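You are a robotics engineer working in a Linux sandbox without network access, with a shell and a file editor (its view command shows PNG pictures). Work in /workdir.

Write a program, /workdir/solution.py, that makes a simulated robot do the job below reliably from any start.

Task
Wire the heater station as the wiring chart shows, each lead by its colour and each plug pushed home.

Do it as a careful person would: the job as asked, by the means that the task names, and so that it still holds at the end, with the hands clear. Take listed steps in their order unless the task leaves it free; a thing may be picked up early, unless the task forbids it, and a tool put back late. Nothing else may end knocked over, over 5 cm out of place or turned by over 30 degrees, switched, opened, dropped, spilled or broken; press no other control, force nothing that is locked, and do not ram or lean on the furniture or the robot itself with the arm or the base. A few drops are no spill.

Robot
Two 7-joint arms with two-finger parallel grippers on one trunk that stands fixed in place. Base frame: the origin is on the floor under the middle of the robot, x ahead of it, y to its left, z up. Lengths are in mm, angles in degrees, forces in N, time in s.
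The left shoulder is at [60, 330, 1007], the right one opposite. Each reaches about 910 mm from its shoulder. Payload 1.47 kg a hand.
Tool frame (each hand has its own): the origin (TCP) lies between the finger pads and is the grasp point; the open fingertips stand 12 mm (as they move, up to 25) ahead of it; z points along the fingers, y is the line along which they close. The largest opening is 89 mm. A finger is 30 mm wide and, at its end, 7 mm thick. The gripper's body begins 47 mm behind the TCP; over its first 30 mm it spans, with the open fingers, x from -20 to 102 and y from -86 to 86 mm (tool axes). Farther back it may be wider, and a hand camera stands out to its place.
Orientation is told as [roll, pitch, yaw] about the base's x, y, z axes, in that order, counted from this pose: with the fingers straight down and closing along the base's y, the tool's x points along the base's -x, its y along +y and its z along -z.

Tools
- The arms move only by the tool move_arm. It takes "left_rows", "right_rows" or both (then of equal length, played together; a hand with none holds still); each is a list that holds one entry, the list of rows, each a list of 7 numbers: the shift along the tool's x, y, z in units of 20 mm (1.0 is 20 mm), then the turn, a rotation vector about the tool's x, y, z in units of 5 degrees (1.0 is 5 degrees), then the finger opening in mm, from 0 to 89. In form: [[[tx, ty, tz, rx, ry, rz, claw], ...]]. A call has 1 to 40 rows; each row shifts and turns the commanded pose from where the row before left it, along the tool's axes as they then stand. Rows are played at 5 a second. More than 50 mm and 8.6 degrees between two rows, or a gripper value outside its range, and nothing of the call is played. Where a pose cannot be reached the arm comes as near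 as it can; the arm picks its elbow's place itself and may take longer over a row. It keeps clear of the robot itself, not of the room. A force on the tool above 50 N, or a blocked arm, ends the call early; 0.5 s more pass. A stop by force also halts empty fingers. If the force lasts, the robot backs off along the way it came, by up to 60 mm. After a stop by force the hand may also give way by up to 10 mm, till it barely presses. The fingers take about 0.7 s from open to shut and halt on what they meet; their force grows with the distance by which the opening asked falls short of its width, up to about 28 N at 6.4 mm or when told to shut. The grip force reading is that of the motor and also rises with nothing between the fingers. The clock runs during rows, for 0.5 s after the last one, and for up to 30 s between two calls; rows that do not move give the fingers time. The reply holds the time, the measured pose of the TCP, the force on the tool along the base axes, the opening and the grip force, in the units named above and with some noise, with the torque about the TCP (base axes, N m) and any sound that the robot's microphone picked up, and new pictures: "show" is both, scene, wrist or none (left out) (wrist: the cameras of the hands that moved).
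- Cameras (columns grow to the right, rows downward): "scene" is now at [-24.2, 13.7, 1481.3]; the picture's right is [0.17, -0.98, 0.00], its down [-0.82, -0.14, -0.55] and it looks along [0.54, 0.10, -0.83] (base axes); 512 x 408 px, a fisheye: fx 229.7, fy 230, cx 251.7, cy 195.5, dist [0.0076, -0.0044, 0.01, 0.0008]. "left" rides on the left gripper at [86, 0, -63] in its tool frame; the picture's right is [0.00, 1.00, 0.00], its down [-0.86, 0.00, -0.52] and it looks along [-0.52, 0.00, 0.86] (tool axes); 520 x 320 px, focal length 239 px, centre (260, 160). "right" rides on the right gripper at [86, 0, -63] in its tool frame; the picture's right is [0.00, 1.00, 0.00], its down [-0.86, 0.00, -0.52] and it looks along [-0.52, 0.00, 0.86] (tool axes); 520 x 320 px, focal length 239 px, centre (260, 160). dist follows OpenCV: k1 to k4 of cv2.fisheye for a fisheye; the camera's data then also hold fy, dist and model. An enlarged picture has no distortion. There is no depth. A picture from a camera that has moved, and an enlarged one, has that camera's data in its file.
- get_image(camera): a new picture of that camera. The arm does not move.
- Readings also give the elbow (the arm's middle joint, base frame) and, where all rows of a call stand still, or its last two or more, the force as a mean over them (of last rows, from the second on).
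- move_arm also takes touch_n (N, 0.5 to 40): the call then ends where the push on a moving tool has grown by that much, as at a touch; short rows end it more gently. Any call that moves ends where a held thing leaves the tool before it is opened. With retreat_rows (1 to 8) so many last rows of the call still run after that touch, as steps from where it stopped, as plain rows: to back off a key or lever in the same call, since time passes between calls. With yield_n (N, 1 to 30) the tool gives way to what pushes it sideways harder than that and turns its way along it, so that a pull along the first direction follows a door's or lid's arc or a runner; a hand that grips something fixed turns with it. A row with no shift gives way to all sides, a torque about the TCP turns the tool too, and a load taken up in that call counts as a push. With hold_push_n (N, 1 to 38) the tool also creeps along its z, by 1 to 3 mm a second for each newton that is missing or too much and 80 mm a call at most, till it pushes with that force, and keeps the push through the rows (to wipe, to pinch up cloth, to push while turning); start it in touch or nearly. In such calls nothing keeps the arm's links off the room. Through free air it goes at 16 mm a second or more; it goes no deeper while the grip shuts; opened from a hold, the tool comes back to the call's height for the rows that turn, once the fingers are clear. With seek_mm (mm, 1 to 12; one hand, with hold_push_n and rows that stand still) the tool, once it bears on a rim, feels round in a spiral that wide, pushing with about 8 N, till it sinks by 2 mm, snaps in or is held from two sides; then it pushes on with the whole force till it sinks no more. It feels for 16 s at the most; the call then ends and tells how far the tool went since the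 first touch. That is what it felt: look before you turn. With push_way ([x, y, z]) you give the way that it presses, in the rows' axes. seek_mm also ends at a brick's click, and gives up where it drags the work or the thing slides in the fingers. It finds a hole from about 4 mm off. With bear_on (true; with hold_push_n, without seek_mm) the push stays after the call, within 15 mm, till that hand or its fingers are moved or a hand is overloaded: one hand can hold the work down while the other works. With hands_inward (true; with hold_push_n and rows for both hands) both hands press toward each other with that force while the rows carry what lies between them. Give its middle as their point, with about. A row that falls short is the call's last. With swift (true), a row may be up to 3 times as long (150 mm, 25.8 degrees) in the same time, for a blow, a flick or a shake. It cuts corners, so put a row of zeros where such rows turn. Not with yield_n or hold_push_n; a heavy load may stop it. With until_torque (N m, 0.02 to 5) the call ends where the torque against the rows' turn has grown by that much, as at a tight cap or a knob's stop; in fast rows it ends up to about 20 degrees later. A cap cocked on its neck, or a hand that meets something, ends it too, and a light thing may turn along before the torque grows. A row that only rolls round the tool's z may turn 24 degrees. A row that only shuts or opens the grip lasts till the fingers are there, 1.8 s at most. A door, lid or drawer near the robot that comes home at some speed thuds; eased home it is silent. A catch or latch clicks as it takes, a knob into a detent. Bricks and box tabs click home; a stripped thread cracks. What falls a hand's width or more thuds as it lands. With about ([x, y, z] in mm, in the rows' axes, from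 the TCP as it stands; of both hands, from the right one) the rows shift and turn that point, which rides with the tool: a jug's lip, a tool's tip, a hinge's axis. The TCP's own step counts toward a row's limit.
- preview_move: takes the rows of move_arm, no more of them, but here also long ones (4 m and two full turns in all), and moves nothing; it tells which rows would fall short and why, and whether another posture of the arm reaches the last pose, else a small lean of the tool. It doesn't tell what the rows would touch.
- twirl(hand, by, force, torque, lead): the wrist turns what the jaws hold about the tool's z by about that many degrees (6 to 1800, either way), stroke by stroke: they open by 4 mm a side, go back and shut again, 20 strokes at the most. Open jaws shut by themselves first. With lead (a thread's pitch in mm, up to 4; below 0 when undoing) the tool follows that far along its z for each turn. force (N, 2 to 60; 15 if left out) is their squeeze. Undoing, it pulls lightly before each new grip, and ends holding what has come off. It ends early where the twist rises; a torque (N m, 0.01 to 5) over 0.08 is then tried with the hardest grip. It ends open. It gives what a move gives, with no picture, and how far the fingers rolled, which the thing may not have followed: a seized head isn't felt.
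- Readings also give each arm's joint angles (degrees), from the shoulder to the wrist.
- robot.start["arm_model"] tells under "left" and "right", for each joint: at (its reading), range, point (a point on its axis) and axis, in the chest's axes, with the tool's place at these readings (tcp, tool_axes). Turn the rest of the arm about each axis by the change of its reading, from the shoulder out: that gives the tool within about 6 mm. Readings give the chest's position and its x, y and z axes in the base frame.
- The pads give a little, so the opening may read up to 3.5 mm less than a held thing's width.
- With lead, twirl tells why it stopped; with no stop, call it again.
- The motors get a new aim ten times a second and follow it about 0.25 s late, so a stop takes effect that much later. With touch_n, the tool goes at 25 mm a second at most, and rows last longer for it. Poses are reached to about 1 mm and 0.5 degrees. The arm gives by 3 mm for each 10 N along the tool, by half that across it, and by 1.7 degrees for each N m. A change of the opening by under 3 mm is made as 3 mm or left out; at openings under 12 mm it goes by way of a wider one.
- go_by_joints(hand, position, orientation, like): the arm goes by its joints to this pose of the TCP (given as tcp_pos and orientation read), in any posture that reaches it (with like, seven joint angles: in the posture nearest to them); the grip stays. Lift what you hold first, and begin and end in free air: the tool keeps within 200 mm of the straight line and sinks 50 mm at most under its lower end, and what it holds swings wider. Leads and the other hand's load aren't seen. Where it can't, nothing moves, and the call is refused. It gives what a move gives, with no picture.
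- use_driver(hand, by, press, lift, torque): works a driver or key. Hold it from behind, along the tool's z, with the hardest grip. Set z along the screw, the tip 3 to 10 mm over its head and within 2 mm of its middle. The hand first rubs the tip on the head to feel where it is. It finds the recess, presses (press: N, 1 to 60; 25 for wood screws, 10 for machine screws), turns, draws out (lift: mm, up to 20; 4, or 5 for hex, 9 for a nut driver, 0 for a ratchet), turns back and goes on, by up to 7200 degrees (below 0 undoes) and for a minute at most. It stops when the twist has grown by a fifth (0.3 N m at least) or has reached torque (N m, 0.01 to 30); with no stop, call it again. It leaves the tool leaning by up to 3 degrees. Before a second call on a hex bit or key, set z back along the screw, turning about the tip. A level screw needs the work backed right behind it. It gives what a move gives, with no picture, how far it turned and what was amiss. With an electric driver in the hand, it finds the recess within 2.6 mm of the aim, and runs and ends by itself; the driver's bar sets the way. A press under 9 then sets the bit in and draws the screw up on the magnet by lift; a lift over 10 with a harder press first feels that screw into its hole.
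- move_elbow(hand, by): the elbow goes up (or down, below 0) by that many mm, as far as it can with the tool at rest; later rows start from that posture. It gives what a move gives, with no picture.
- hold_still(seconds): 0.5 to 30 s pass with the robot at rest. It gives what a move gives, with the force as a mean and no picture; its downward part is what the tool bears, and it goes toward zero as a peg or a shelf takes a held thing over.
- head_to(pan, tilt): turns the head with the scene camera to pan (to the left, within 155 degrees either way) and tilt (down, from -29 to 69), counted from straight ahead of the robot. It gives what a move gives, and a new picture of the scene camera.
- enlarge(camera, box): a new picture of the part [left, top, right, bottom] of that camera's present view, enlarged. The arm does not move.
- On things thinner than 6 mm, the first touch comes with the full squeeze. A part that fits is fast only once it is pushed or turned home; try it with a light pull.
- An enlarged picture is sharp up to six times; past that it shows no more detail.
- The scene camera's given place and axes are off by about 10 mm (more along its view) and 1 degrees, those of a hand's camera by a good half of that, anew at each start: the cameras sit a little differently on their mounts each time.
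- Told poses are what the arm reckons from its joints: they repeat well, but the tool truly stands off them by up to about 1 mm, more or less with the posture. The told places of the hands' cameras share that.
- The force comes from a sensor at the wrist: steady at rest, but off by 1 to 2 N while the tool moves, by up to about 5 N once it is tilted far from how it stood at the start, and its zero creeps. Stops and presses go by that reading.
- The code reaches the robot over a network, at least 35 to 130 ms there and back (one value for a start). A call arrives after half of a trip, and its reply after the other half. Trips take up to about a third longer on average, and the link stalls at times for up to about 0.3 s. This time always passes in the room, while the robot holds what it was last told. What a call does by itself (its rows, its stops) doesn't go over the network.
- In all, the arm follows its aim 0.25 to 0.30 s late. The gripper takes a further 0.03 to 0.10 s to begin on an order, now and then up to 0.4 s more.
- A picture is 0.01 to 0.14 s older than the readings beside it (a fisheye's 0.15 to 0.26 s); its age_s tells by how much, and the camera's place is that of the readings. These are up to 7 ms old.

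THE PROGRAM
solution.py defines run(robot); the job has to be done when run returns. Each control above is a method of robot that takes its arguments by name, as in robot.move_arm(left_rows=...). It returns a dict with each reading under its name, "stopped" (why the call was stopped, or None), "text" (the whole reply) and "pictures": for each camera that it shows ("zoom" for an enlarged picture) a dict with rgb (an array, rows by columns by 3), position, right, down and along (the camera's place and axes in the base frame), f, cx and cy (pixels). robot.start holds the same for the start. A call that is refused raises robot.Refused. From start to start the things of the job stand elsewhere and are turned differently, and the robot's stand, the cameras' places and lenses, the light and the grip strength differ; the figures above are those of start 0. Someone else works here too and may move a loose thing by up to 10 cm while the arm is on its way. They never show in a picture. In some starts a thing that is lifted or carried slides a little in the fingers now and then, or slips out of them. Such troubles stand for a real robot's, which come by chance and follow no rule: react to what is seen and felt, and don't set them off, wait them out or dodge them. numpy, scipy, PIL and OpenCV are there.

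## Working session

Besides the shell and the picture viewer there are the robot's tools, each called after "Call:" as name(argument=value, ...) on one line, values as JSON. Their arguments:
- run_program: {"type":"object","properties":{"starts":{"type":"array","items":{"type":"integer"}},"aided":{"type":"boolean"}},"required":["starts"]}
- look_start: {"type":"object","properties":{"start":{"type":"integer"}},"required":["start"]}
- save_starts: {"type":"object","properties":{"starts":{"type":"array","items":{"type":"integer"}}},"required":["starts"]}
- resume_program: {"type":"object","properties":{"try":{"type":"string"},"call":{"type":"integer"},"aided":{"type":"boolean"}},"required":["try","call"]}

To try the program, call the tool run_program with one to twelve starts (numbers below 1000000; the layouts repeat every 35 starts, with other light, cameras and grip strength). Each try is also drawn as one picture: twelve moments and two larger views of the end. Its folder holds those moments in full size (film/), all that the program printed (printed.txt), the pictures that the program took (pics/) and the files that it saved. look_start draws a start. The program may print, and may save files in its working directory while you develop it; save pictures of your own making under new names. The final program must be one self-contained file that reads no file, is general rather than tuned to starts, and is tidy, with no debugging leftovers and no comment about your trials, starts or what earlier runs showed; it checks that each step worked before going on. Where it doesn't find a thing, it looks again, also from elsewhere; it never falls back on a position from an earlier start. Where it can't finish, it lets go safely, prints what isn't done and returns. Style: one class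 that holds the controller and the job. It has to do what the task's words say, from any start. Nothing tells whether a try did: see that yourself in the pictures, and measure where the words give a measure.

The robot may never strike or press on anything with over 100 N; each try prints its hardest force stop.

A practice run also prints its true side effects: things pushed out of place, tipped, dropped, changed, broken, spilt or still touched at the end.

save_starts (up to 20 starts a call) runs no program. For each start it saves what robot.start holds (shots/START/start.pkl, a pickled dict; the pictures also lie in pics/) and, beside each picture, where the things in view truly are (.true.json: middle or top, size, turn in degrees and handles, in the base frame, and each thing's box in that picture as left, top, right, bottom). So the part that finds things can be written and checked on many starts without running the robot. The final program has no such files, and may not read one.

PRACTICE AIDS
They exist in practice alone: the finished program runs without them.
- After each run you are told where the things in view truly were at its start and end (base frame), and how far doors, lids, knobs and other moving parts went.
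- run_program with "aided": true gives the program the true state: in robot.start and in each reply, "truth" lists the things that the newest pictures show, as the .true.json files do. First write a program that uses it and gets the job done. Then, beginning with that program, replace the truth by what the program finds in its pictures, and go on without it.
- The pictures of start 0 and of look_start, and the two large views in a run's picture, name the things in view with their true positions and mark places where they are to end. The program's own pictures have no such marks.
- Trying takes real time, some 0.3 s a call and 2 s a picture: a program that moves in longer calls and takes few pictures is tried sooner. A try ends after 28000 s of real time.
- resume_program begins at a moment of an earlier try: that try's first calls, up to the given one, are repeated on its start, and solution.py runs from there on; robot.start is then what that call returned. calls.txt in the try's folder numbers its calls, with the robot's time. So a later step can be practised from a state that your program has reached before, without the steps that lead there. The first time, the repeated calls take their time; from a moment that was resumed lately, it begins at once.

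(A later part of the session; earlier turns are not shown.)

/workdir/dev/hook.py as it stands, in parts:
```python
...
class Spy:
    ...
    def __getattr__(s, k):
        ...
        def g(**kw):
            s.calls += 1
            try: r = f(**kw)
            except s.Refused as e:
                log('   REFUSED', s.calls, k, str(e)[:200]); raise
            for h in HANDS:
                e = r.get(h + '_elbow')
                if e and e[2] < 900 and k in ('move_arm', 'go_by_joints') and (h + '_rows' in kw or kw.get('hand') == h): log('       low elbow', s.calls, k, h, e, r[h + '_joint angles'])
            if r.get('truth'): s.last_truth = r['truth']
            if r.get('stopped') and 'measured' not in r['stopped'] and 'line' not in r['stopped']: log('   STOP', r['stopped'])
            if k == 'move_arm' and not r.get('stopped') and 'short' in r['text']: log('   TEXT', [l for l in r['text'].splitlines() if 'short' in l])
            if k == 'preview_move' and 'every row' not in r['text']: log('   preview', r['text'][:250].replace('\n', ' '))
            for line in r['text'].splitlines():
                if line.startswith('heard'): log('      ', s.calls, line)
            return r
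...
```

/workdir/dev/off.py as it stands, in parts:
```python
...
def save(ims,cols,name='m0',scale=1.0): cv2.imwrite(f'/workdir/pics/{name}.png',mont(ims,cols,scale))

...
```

View /tmp/ends0.png

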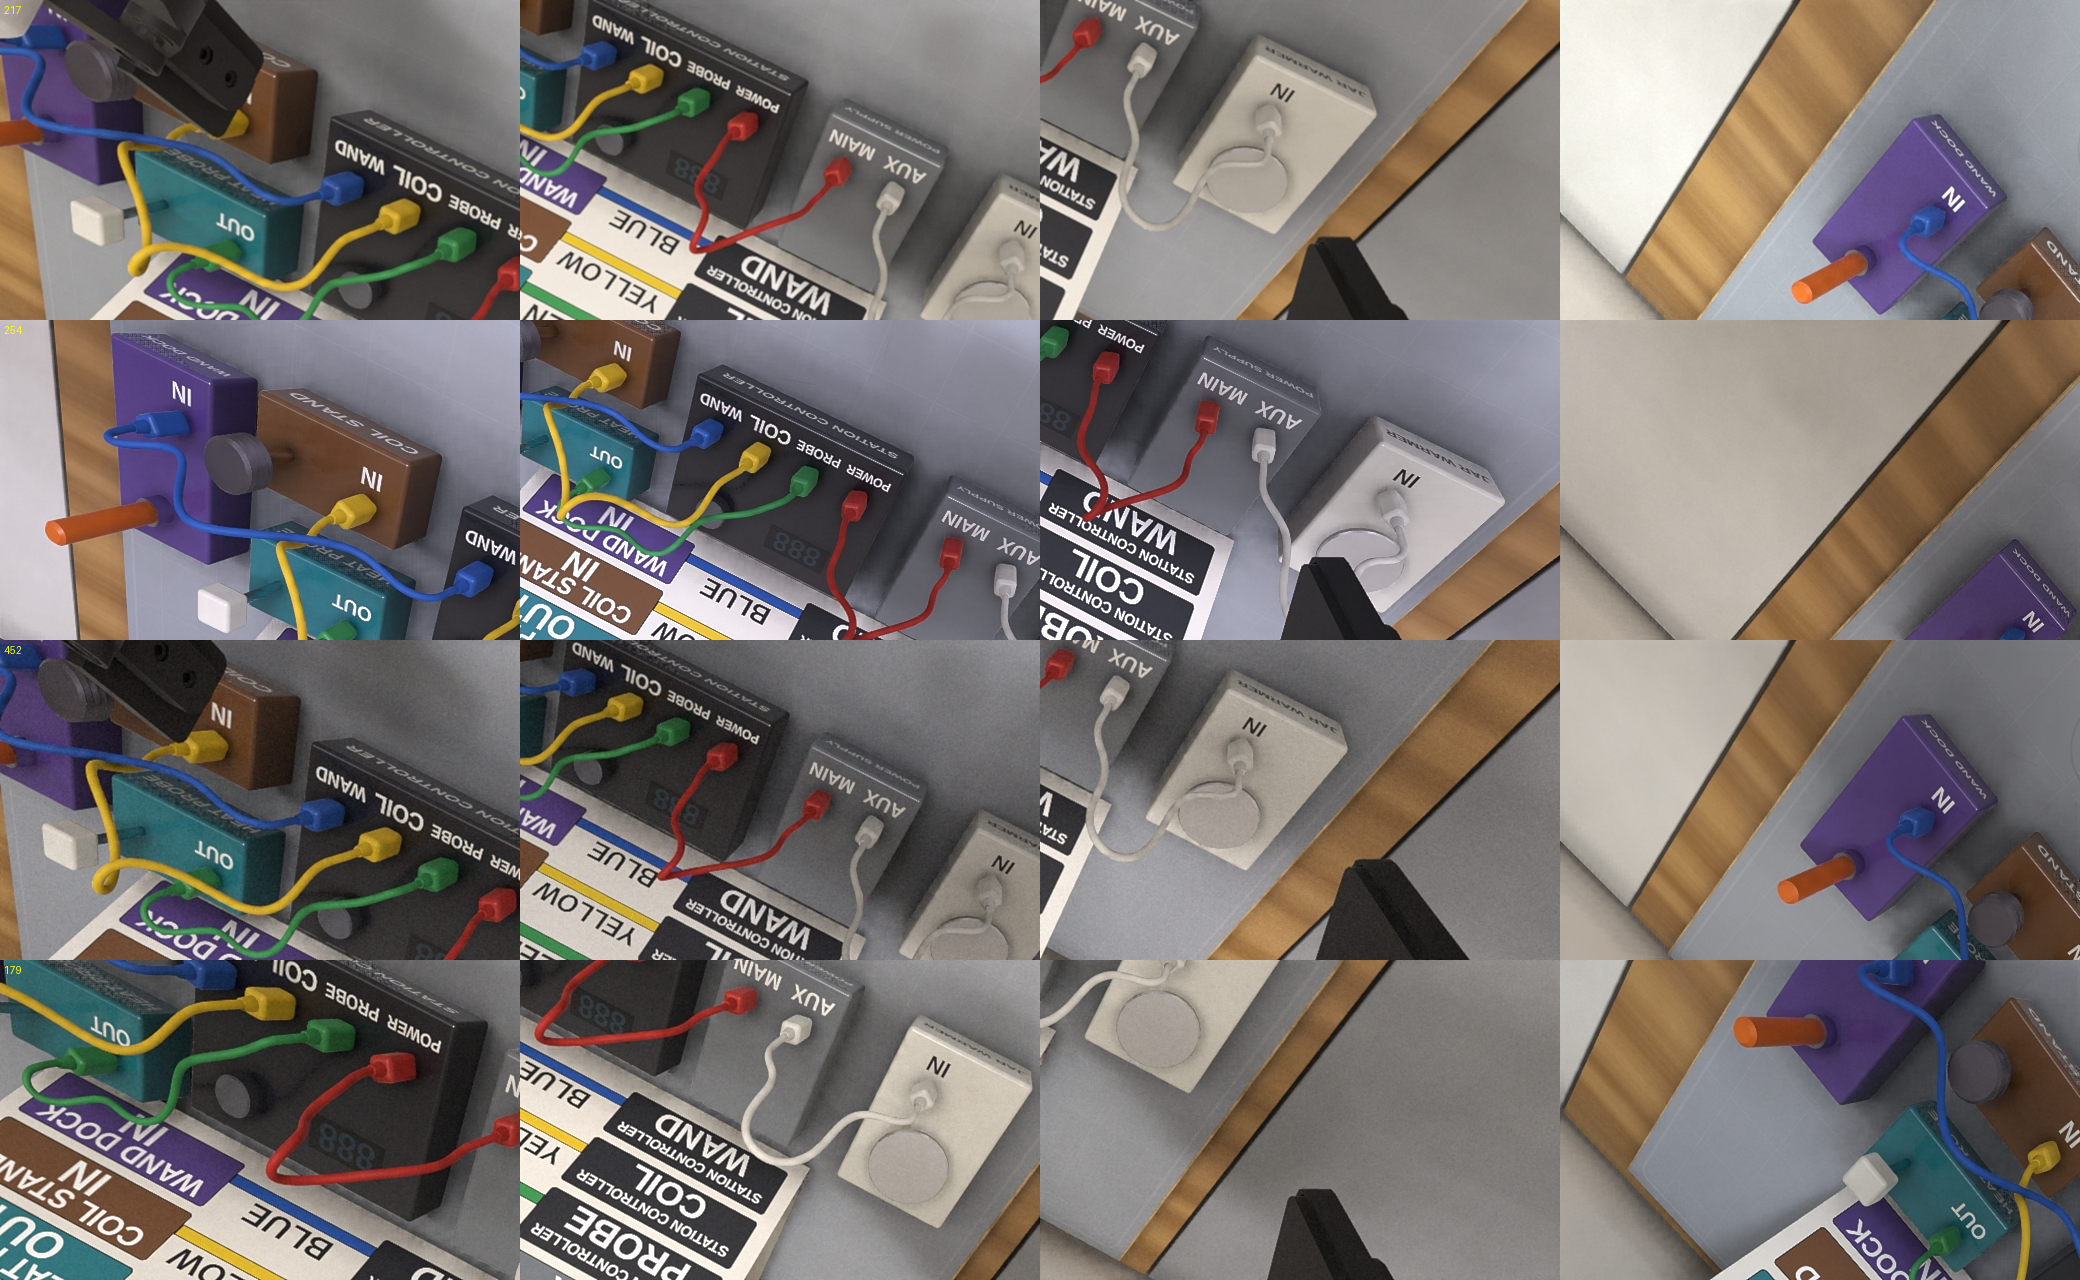

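View /tmp/ends1.png

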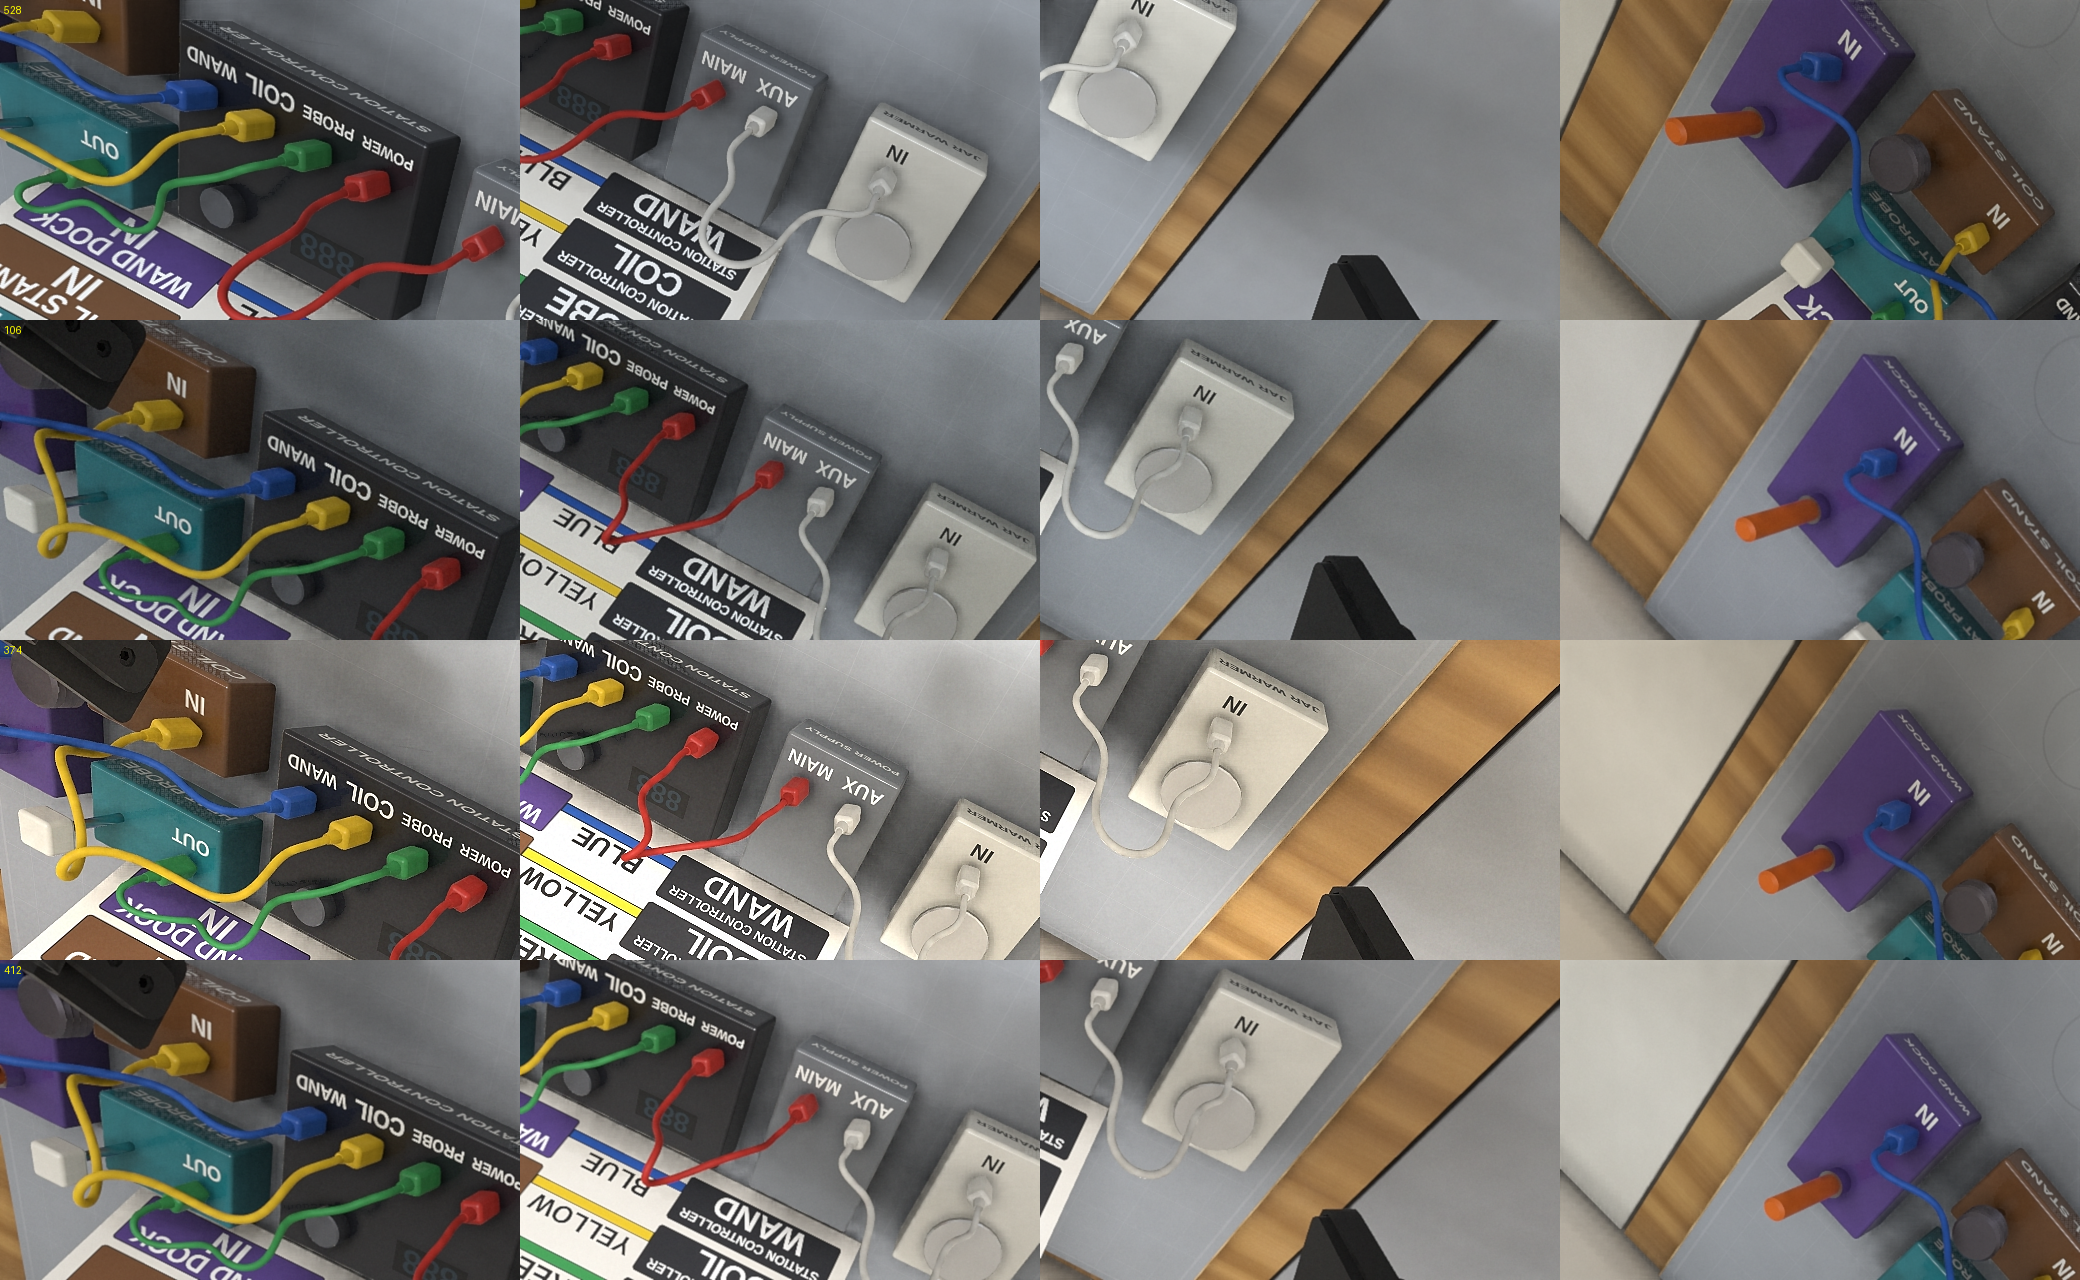

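```bash
cd /workdir && cat > dev/sheet.py <<'E'
import sys,glob,os,json
from PIL import Image, ImageDraw
run=sys.argv[1]; a=int(sys.argv[2]); b=int(sys.argv[3]); W=int(sys.argv[4]) if len(sys.argv)>4 else 130
fs=sorted(glob.glob(f'runs/{run}/pics/*.png'),key=lambda f:int(os.path.basename(f).split('_')[0]))
fs=[f for f in fs if a<=int(os.path.basename(f).split('_')[0])<=b]
H=W*320//520; n=1560//W
o=Image.new('RGB',(W*n,H*((len(fs)+n-1)//n)))
d=ImageDraw.Draw(o)
for k,f in enumerate(fs):
    o.paste(Image.open(f).convert('RGB').resize((W,H),Image.LANCZOS),(W*(k%n),H*(k//n)))
    d.text((W*(k%n)+2,H*(k//n)+1),os.path.basename(f).split('_')[0],fill=(255,255,0))
o.save('/tmp/sheet_%s.png'%run)
print(len(fs),o.size)
E
python dev/sheet.py 022_start300 0 2000; python dev/sheet.py 022_start490 0 2000;  python dev/sheet.py 022_start337 0 2000
```

```text
151 (1560, 1040)
157 (1560, 1120)
146 (1560, 1040)
```

View /tmp/sheet_022_start300.png

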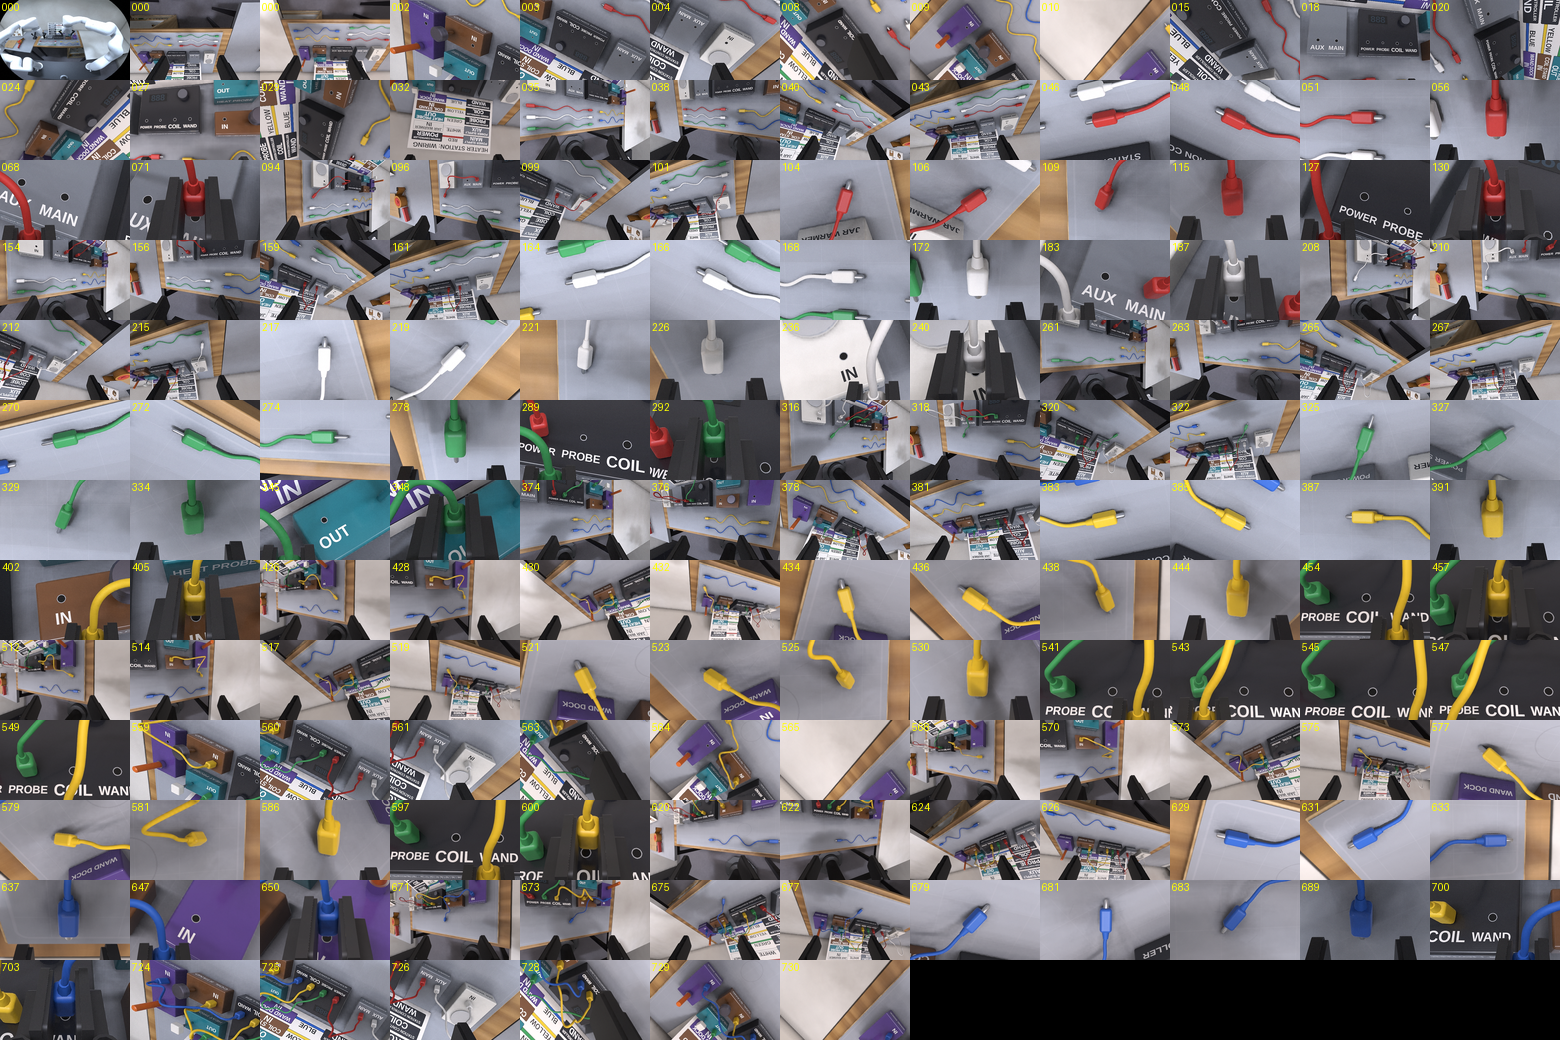

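View /tmp/sheet_022_start490.png

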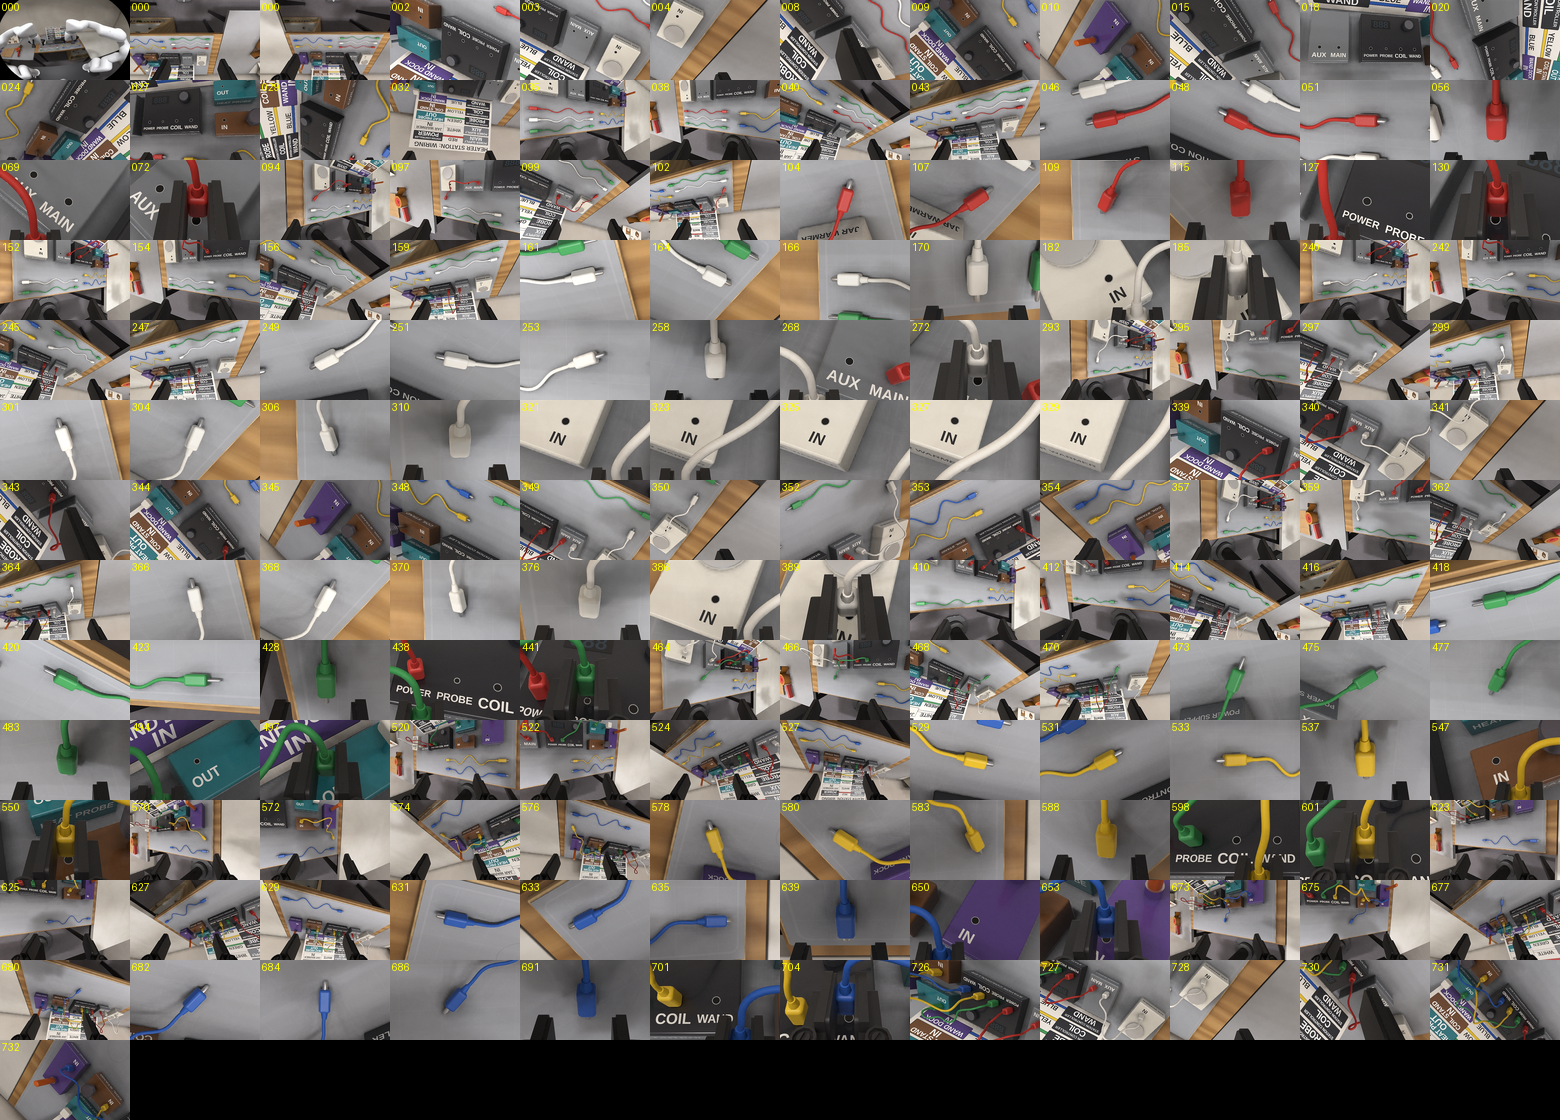

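View /tmp/sheet_022_start337.png

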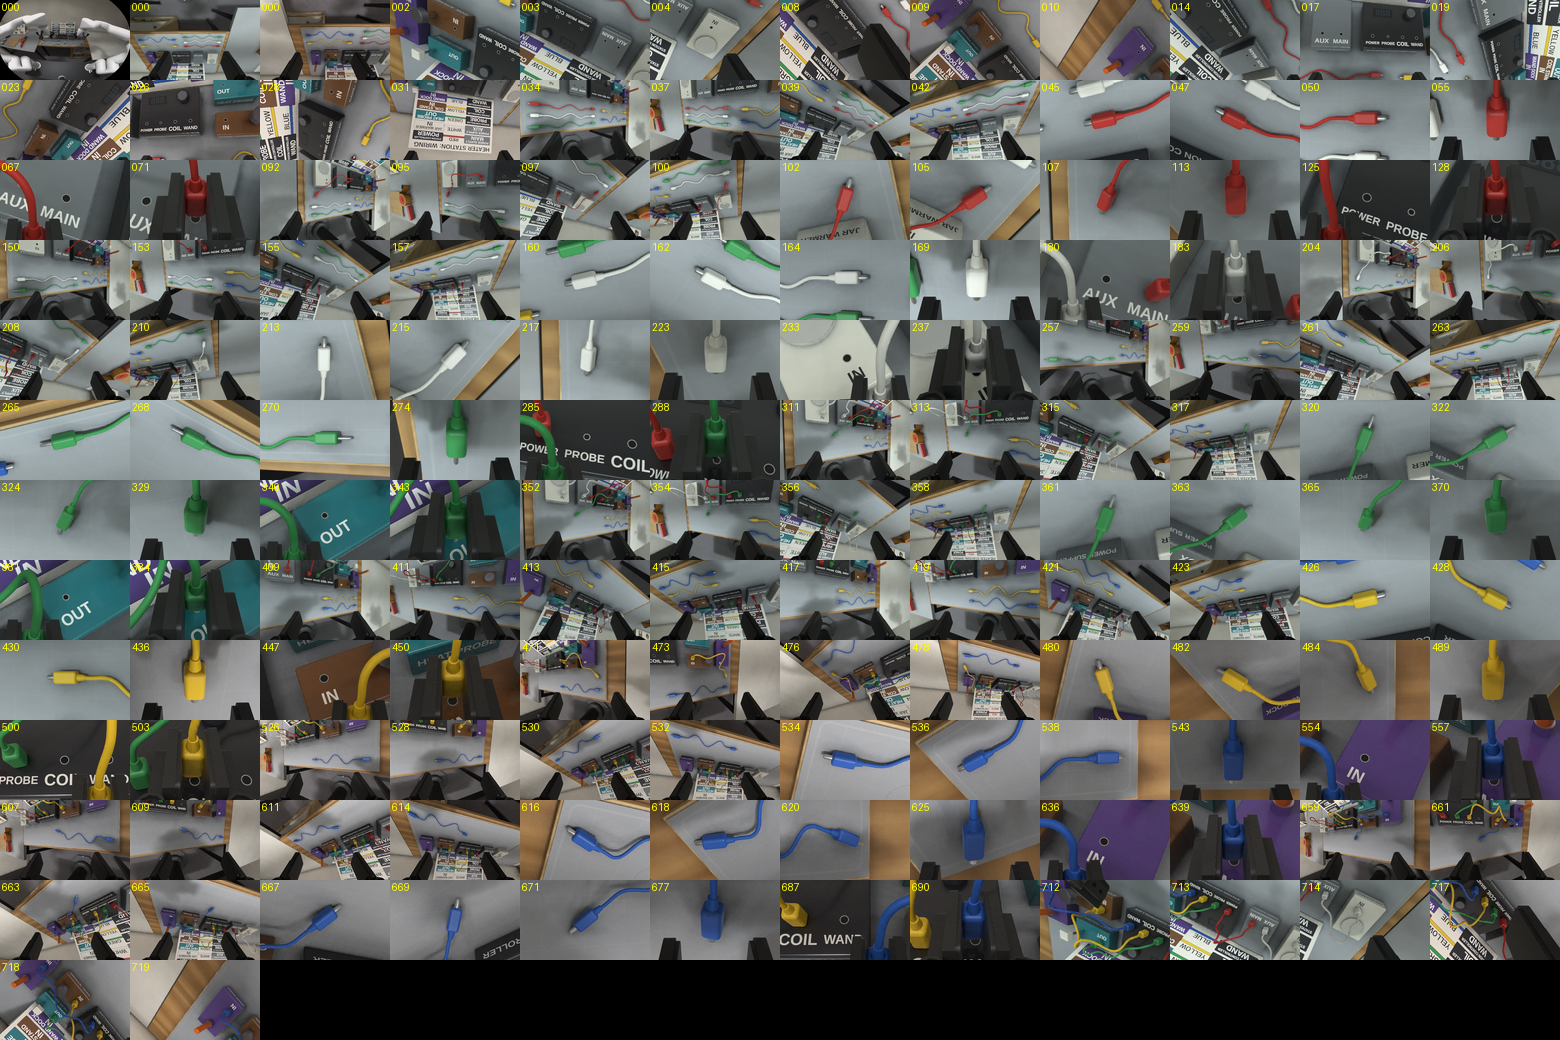

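```bash
cd /workdir && python - <<'E'
from PIL import Image, ImageDraw
L=[('300',444),('300',454),('300',457),('490',170),('490',182),('490',185),('337',543),('337',554),('337',557),('337',329),('337',340),('337',343)]
o=Image.new('RGB',(1560,1280))
d=ImageDraw.Draw(o)
for k,(s,n) in enumerate(L):
    o.paste(Image.open(f'runs/022_start{s}/pics/{n}_zoom.png'),(520*(k%3),320*(k//3)))
    d.text((520*(k%3)+3,320*(k//3)+3),f'{s} {n}',fill=(255,255,0))
o.save('/tmp/a.png')
E
cat dev/e8.py; cat dev/mk.sh; cat dev/full.py; cat dev/final.sh; cat dev/brief.sh
```

```text
def run(robot):
    old='/workdir/runs/020_start51'
    w=resumed(robot,old,'w270_plan.pkl'); plan=pickle.load(open(old+'/p270.pkl','rb'))
    w.plug_in(plan); w.photo(plan['hand']); w.L(w.tr('green'))
    print(open('log.txt').read())
#!/bin/bash
# mk.sh <experiment file>
cd /workdir; cat src/*.py dev/hook.py $1 > solution.py; python3 -m py_compile solution.py

def run(robot):
    w=Dev(Spy(robot)); pickle.dump(robot.start,open('start.pkl','wb'))
    w.run(); w.snap('end'); w.L('END')
#!/bin/bash
cd /workdir; (cat src/*.py; printf '\n\ndef run(robot):\n    Wiring(robot).run()\n') > solution.py; python3 -m py_compile solution.py
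#!/bin/bash
# brief.sh <run prefix>: only what went off the usual way
for d in /workdir/runs/$1*; do echo "$(basename $d): takes $(grep -c ' take ' $d/log.txt) approaches $(grep -c '=== ' $d/log.txt) home $(grep -c 'PUSH True' $d/log.txt) $(tail -1 $d/log.txt | cut -c1-60)"
grep -v "pre-grasp\|closer c\|socket True\|taken p\|found\|survey True\|  held \|trace \|PUSH True\|heard: snap$\|=== \| take \|chart {'r': \['pow1', 'con0'\], 'w': \['pow0', 'jar0'\], 'g': \['con1', 'hea0'\], 'y': \['con2', 'coi0'\], 'b': \['con3', 'wan0'\]}\|END\|inspect 10 {}" $d/log.txt | cut -c1-170 | head -${2:-8}; done
```

View /tmp/a.png

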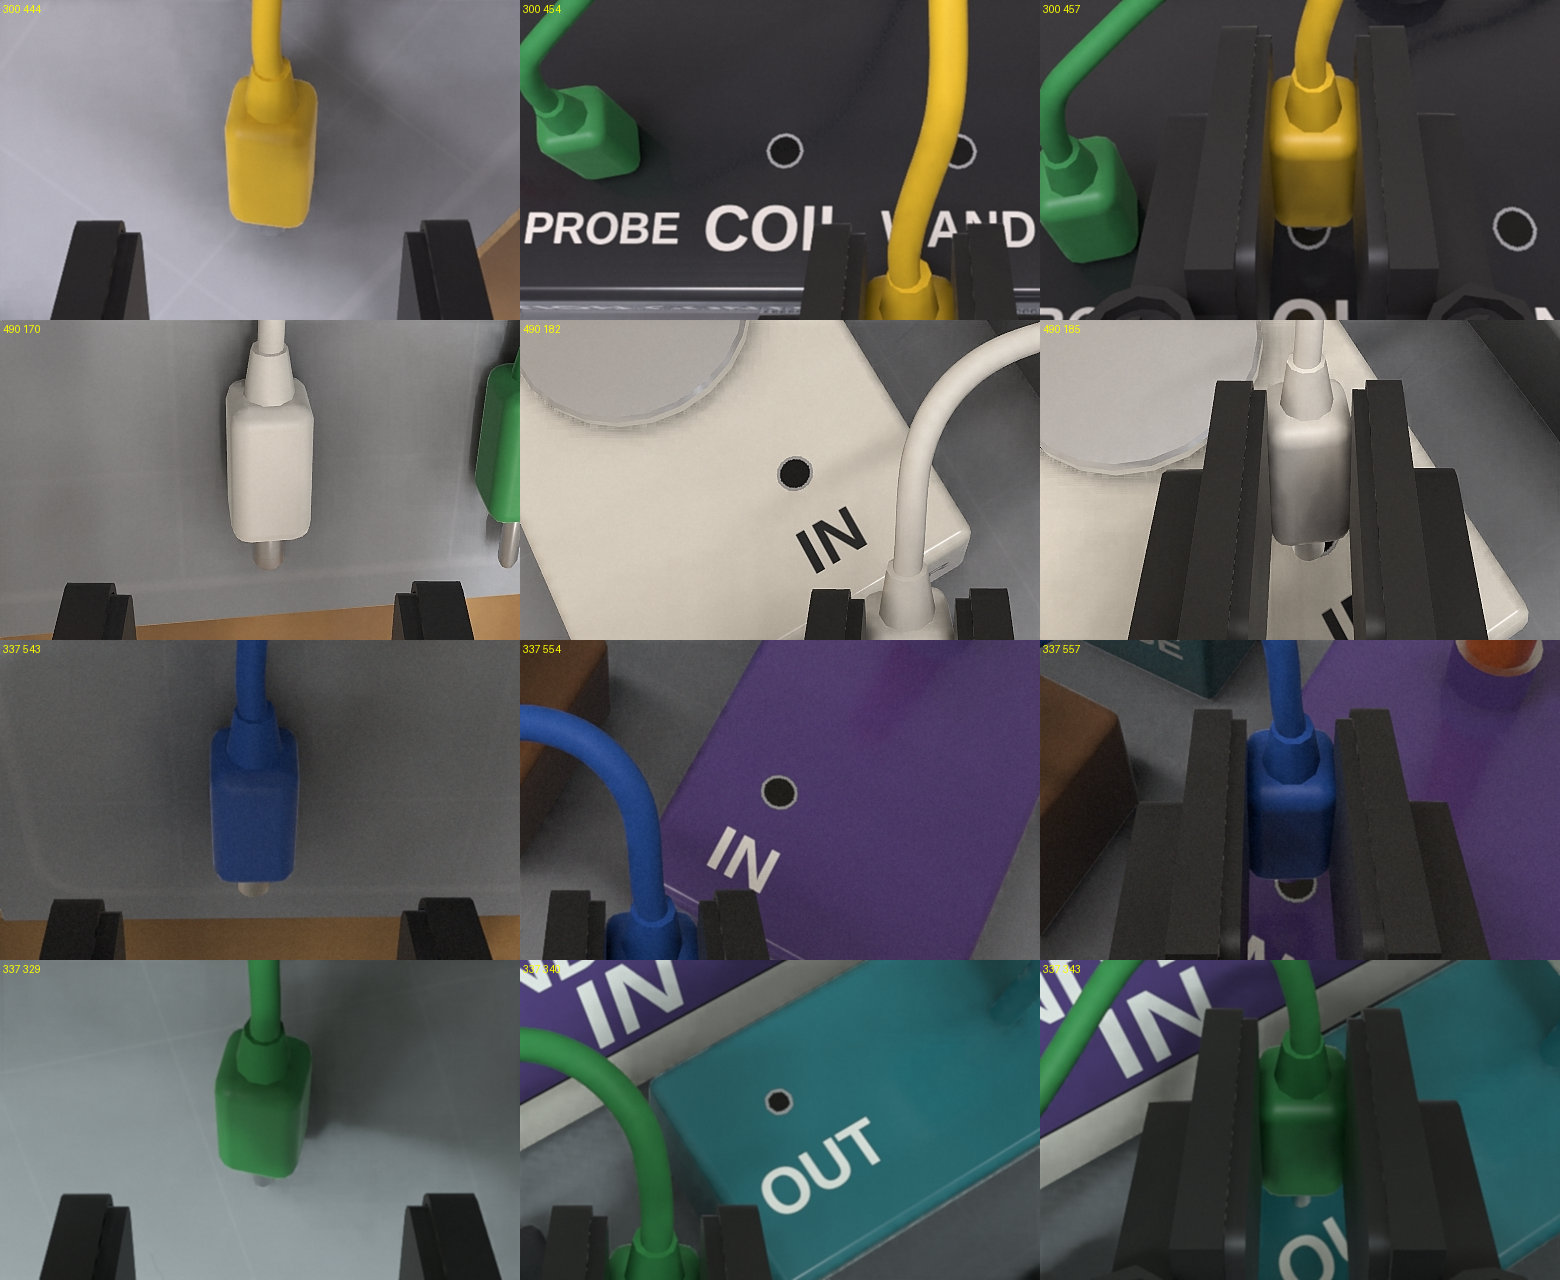

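```bash
cd /workdir && cp solution.py dev/final_022.py && cat dev/hook.py && awk '$1>=160 && $1<=225' runs/022_start490/calls.txt | tr '\n' ';' | sed 's/move_arm/m/g'; echo; dev/mk.sh dev/full.py
```

```text
import pickle, time
np.set_printoptions(precision=1, suppress=True, linewidth=200)
LOG = open('log.txt', 'w'); T0 = time.time()
def log(*a): print(*a, file=LOG, flush=True)
def desc(plug):
    a = plug[1][:, 0]; c = plug[0] + plug[1] @ PLUG_MIDDLE
    roll = np.degrees(np.arctan2(plug[1][2, 1], plug[1][2, 2])); roll = (roll + 45) % 90 - 45
    return 'c%s yaw %.0f pitch %.1f roll %.0f' % (c, np.degrees(np.arctan2(a[1], a[0])), np.degrees(np.arcsin(-a[2])), roll)
def dheld(h):
    a = h[1][:, 0]; r = np.degrees(np.arctan2(h[1][1, 2], h[1][1, 1]))
    return 'p%s lean %.1f skew %.1f roll %.0f' % (h[0], np.degrees(np.arctan2(a[2], -a[0])), np.degrees(np.arcsin(a[1])), (r + 45) % 90 - 45)
KEEP = ('mount_error', 'tint', 'level', 'sockets', 'facing', 'chart', 'filled', 'cords', 'aim', 'claw', 'mount', 'wiring', 'busy', 'labels')
def resumed(robot, old, snap):
    first = pickle.load(open(old + '/start.pkl', 'rb')); spy = Spy(robot); now = spy.start; spy.start = first; w = Dev(spy); w.state = now
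    w.__dict__.update(pickle.load(open(old + '/' + snap, 'rb'))); w.aim = {h: w.pose(h) for h in HANDS}
    pickle.dump(first, open('start.pkl', 'wb')); return w
class Dev(Wiring):
    n = 0
    tag = ''
    def snap(self, name):
        pickle.dump({k: getattr(self, k) for k in KEEP if hasattr(self, k)}, open('w%03d_%s.pkl' % (self.robot.calls, name), 'wb'))
    def L(self, *a): log('[c%d v%d t%.0f r%.0f]' % (self.robot.calls, Dev.n, self.state['clock'], time.time() - T0), *a)
    def tr(self, colour, plug=None):
        T = [t for t in (self.robot.last_truth or []) if t['name'] == colour + ' plug']
        if not T: return ''
        if plug is None: return ' TRUTH ' + str([(t['centre'], t['tilt']) for t in T])
        c = plug[0] - (9.6 if colour == 'green' else 11.6) * plug[1][:, 0]
        t = min(T, key=lambda t: np.linalg.norm(c - t['centre']))
        return ' ERR %s tilt %.0f/%s' % (c - t['centre'], np.degrees(np.arccos(abs(plug[1][2, 0]))), t['tilt'])
    def as_view(self, hand, picture):
        v = super().as_view(hand, picture)
        d = dict(v); d['rgb'] = np.asarray(picture['rgb'], np.uint8); d['tint'] = self.tint.get(hand, 1); d['truth'] = self.robot.last_truth
        pickle.dump(d, open('v%03d_%s.pkl' % (Dev.n, self.tag), 'wb')); v['n'] = Dev.n; Dev.n += 1
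        return v
    def survey(self):
        self.tag = 'survey'; r = super().survey(); self.L('survey', r, '%.1f' % self.level, self.mount_error, {k: np.round(v * 100) for k, v in self.tint.items()}); return r
    def read_chart(self):
        self.tag = 'chart'; r = super().read_chart(); self.L('chart', {k[0]: [n[0][:3] + str(n[1]) for n in v] for k, v in r.items()}); return r
    def approach(self, colour, sockets, *a):
        self.snap(colour); self.L('=== approach', colour, sockets, *a); return super().approach(colour, sockets, *a)
    def plug_in(self, plan):
        pickle.dump(plan, open('p%03d.pkl' % self.robot.calls, 'wb')); self.snap('plan'); return super().plug_in(plan)
    def inspect(self):
        self.tag = 'inspect'; old = dict(self.sockets); super().inspect(); self.L('inspect', len(self.filled), {k: self.sockets[k] - old[k] for k in old if np.any(self.sockets[k] != old[k])})
    def feel_in(self, hand):
        super().feel_in(hand); self.L('  seek', [l[-60:] for l in self.state['text'].splitlines() if 'since' in l], (self.state['stopped'] or '')[30:70])
    def force(self, hand):
        f = super().force(hand); self.trace = getattr(self, 'trace', []) + ['%.1f:%.0f/%.0f/%.1f' % (self.height_of(self.cur), f[2], np.hypot(*f[:2]), self.angle_between(self.pose(hand)[1], self.seated(self.cur['socket'], self.cur['heading'], self.cur['held'])[1]))] if getattr(self, 'tracing', 0) else getattr(self, 'trace', []); return f
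    def press(self, plan):
        self.cur = plan; self.tracing = True; super().press(plan); self.tracing = False
    def press_again(self, plan):
        self.trace = []; r = super().press_again(plan); self.L('  AGAIN', plan['socket'], r, ' '.join(self.trace)); return r
    def find_plugs(self, colour, count, aim):
        self.tag = 'wide' + colour; self.fits = []; r = super().find_plugs(colour, count, aim)
        self.L('found', ['%.2f' % f for f in self.fits], [desc(p) + self.tr(colour, p) for p in r], {k[0]: len(v) for k, v in self.cords.items()}); self.snap('found'); return r
    def best_plug(self, *a):
        r = super().best_plug(*a); getattr(self, 'fits', []).append(r[1]); return r
    def look_closer(self, colour, plug):
        self.tag = 'zoom' + colour; self.fits = []; r = super().look_closer(colour, plug); self.L('closer', r and desc(r) + self.tr(colour, r), '%.2f' % self.fits[-1] if self.fits else ''); return r
    def sight_plug(self, hand, colour, plug):
        r = super().sight_plug(hand, colour, plug); pickle.dump((plug, r, colour), open('f%03d.pkl' % (Dev.n - 1), 'wb'))
        self.L('  pre-grasp', '%.2f' % r[1], desc(r[0]), self.tr(colour, r[0]))
        return r
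    def take(self, plan):
        self.tag = 'pre' + plan['colour']; self.L('take', {k: (round(float(v), 2) if isinstance(v, float) else v) for k, v in plan.items() if k in ('cost', 'hand', 'lean', 'roll', 'socket', 'heading')}, desc(plan['plug']))
        r = super().take(plan); self.L('  taken', r and dheld(r), 'gap', self.state[plan['hand'] + '_finger_gap']); return r
    def sight_held(self, hand, held):
        colour = self.tag[4:]; self.tag = 'held' + colour; r = super().sight_held(hand, held); pickle.dump((held, r, colour), open('f%03d.pkl' % (Dev.n - 1), 'wb'))
        self.L('  held', 'SAME' if r is held else '', dheld(r), 'gap', self.state[hand + '_finger_gap'], self.tr(colour, self.compose(self.pose(hand), r))); return r
    def carried_freely(self, plan):
        r = super().carried_freely(plan); d = np.linalg.norm(np.array(self.state[plan['hand'] + '_wrist_force']) - plan['slack']); self.pull = getattr(self, 'pull', []) + ['%.0f' % d]
        if not r: self.L('    NOT FREE', '%.1f' % d, 'gap', self.state[plan['hand'] + '_finger_gap'])
        return r
    def sight_socket(self, plan):
        self.tag = 'sock' + plan['colour']; old = self.sockets[plan['socket']].copy(); r = super().sight_socket(plan); self.L('  socket', r, self.sockets[plan['socket']] - old); return r
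    def push_home(self, plan):
        self.cur = plan; r = super().push_home(plan); log('      trace', ''.join(getattr(self, 'pull', [])), ' '.join(getattr(self, 'trace', []))); self.pull = []; self.trace = []; h = plan['hand']
        self.L('  PUSH', r, 'h %.1f' % self.height_of(plan), self.heard, 'F', self.state[h + '_wrist_force'], self.tr(plan['colour'])); return r
    def move(self, hand, *w, **k):
        r = super().move(hand, *w, **k)
        if not r and not (k.get('step') == 1.0): self.L('    move stop', self.tag, k, 'left %.1f' % np.linalg.norm(self.pose(hand)[0] - w[-1][0]), 'F', self.state[hand + '_wrist_force'], (self.state['stopped'] or 'SHORT')[:90])
        return r
    def travel(self, hand, pose, joints=None):
        r = super().travel(hand, pose, joints)
        if not r and joints is not None: self.L('    travel failed', hand, pose[0])
        return r
class Spy:
    def __init__(s, robot, old=None):
        s._r = robot; s.start = robot.start
        if old: s.start = {**pickle.load(open(old + '/start.pkl', 'rb')), **{k: v for k, v in robot.start.items() if k not in ('pictures', 'arm_model')}}
        s.old = old; s.Refused = robot.Refused; s.last_truth = robot.start.get('truth'); s.calls = 0
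    def __getattr__(s, k):
        f = getattr(s._r, k)
        def g(**kw):
            s.calls += 1
            try: r = f(**kw)
            except s.Refused as e:
                log('   REFUSED', s.calls, k, str(e)[:200]); raise
            for h in HANDS:
                e = r.get(h + '_elbow')
                if e and e[2] < 900 and k in ('move_arm', 'go_by_joints') and (h + '_rows' in kw or kw.get('hand') == h): log('       low elbow', s.calls, k, h, e, r[h + '_joint angles'])
            if r.get('truth'): s.last_truth = r['truth']
            if r.get('stopped') and 'measured' not in r['stopped'] and 'line' not in r['stopped']: log('   STOP', r['stopped'])
            if k == 'move_arm' and not r.get('stopped') and 'short' in r['text']: log('   TEXT', [l for l in r['text'].splitlines() if 'short' in l])
            if k == 'preview_move' and 'every row' not in r['text']: log('   preview', r['text'][:250].replace('\n', ' '))
            for line in r['text'].splitlines():
                if line.startswith('heard'): log('      ', s.calls, line)
            return r
        return g
160 304.2 s m;161 305.0 s m;162 305.8 s m;163 306.6 s m;164 307.4 s m;165 308.1 s m;166 308.9 s m;167 309.7 s m;168 310.4 s m;169 311.2 s m;170 312.0 s m;171 312.8 s m;172 313.5 s m;173 314.3 s m;174 315.1 s m;175 316.0 s m;176 316.8 s m;177 317.5 s m;178 332.7 s m;179 333.6 s m;180 334.3 s m;181 335.1 s m;182 335.9 s m;183 336.7 s m;184 337.4 s m;185 338.2 s m;186 339.0 s m;187 339.8 s m;188 340.5 s m;189 341.3 s m;190 342.1 s m;191 342.9 s m;192 343.6 s m;193 344.4 s m;194 345.2 s m;195 346.0 s m;196 346.7 s m;197 347.5 s m;198 348.3 s m;199 359.1 s m;200 360.7 s m;201 363.1 s m;202 368.9 s m;203 370.6 s go_by_joints;204 372.4 s m;205 374.7 s go_by_joints;206 374.7 s get_image;207 377.3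 s go_by_joints;208 377.3 s get_image;209 381.1 s go_by_joints;210 381.1 s get_image;211 383.1 s go_by_joints;212 383.2 s get_image;213 388.8 s go_by_joints;214 388.9 s enlarge;215 390.8 s go_by_joints;216 390.8 s enlarge;217 394.5 s go_by_joints;218 394.5 s enlarge;219 399.0 s m;220 401.1 s go_by_joints;221 401.2 s preview_move;222 401.3 s enlarge;223 402.9 s m;224 404.9 s m;225 406.5 s m;
```

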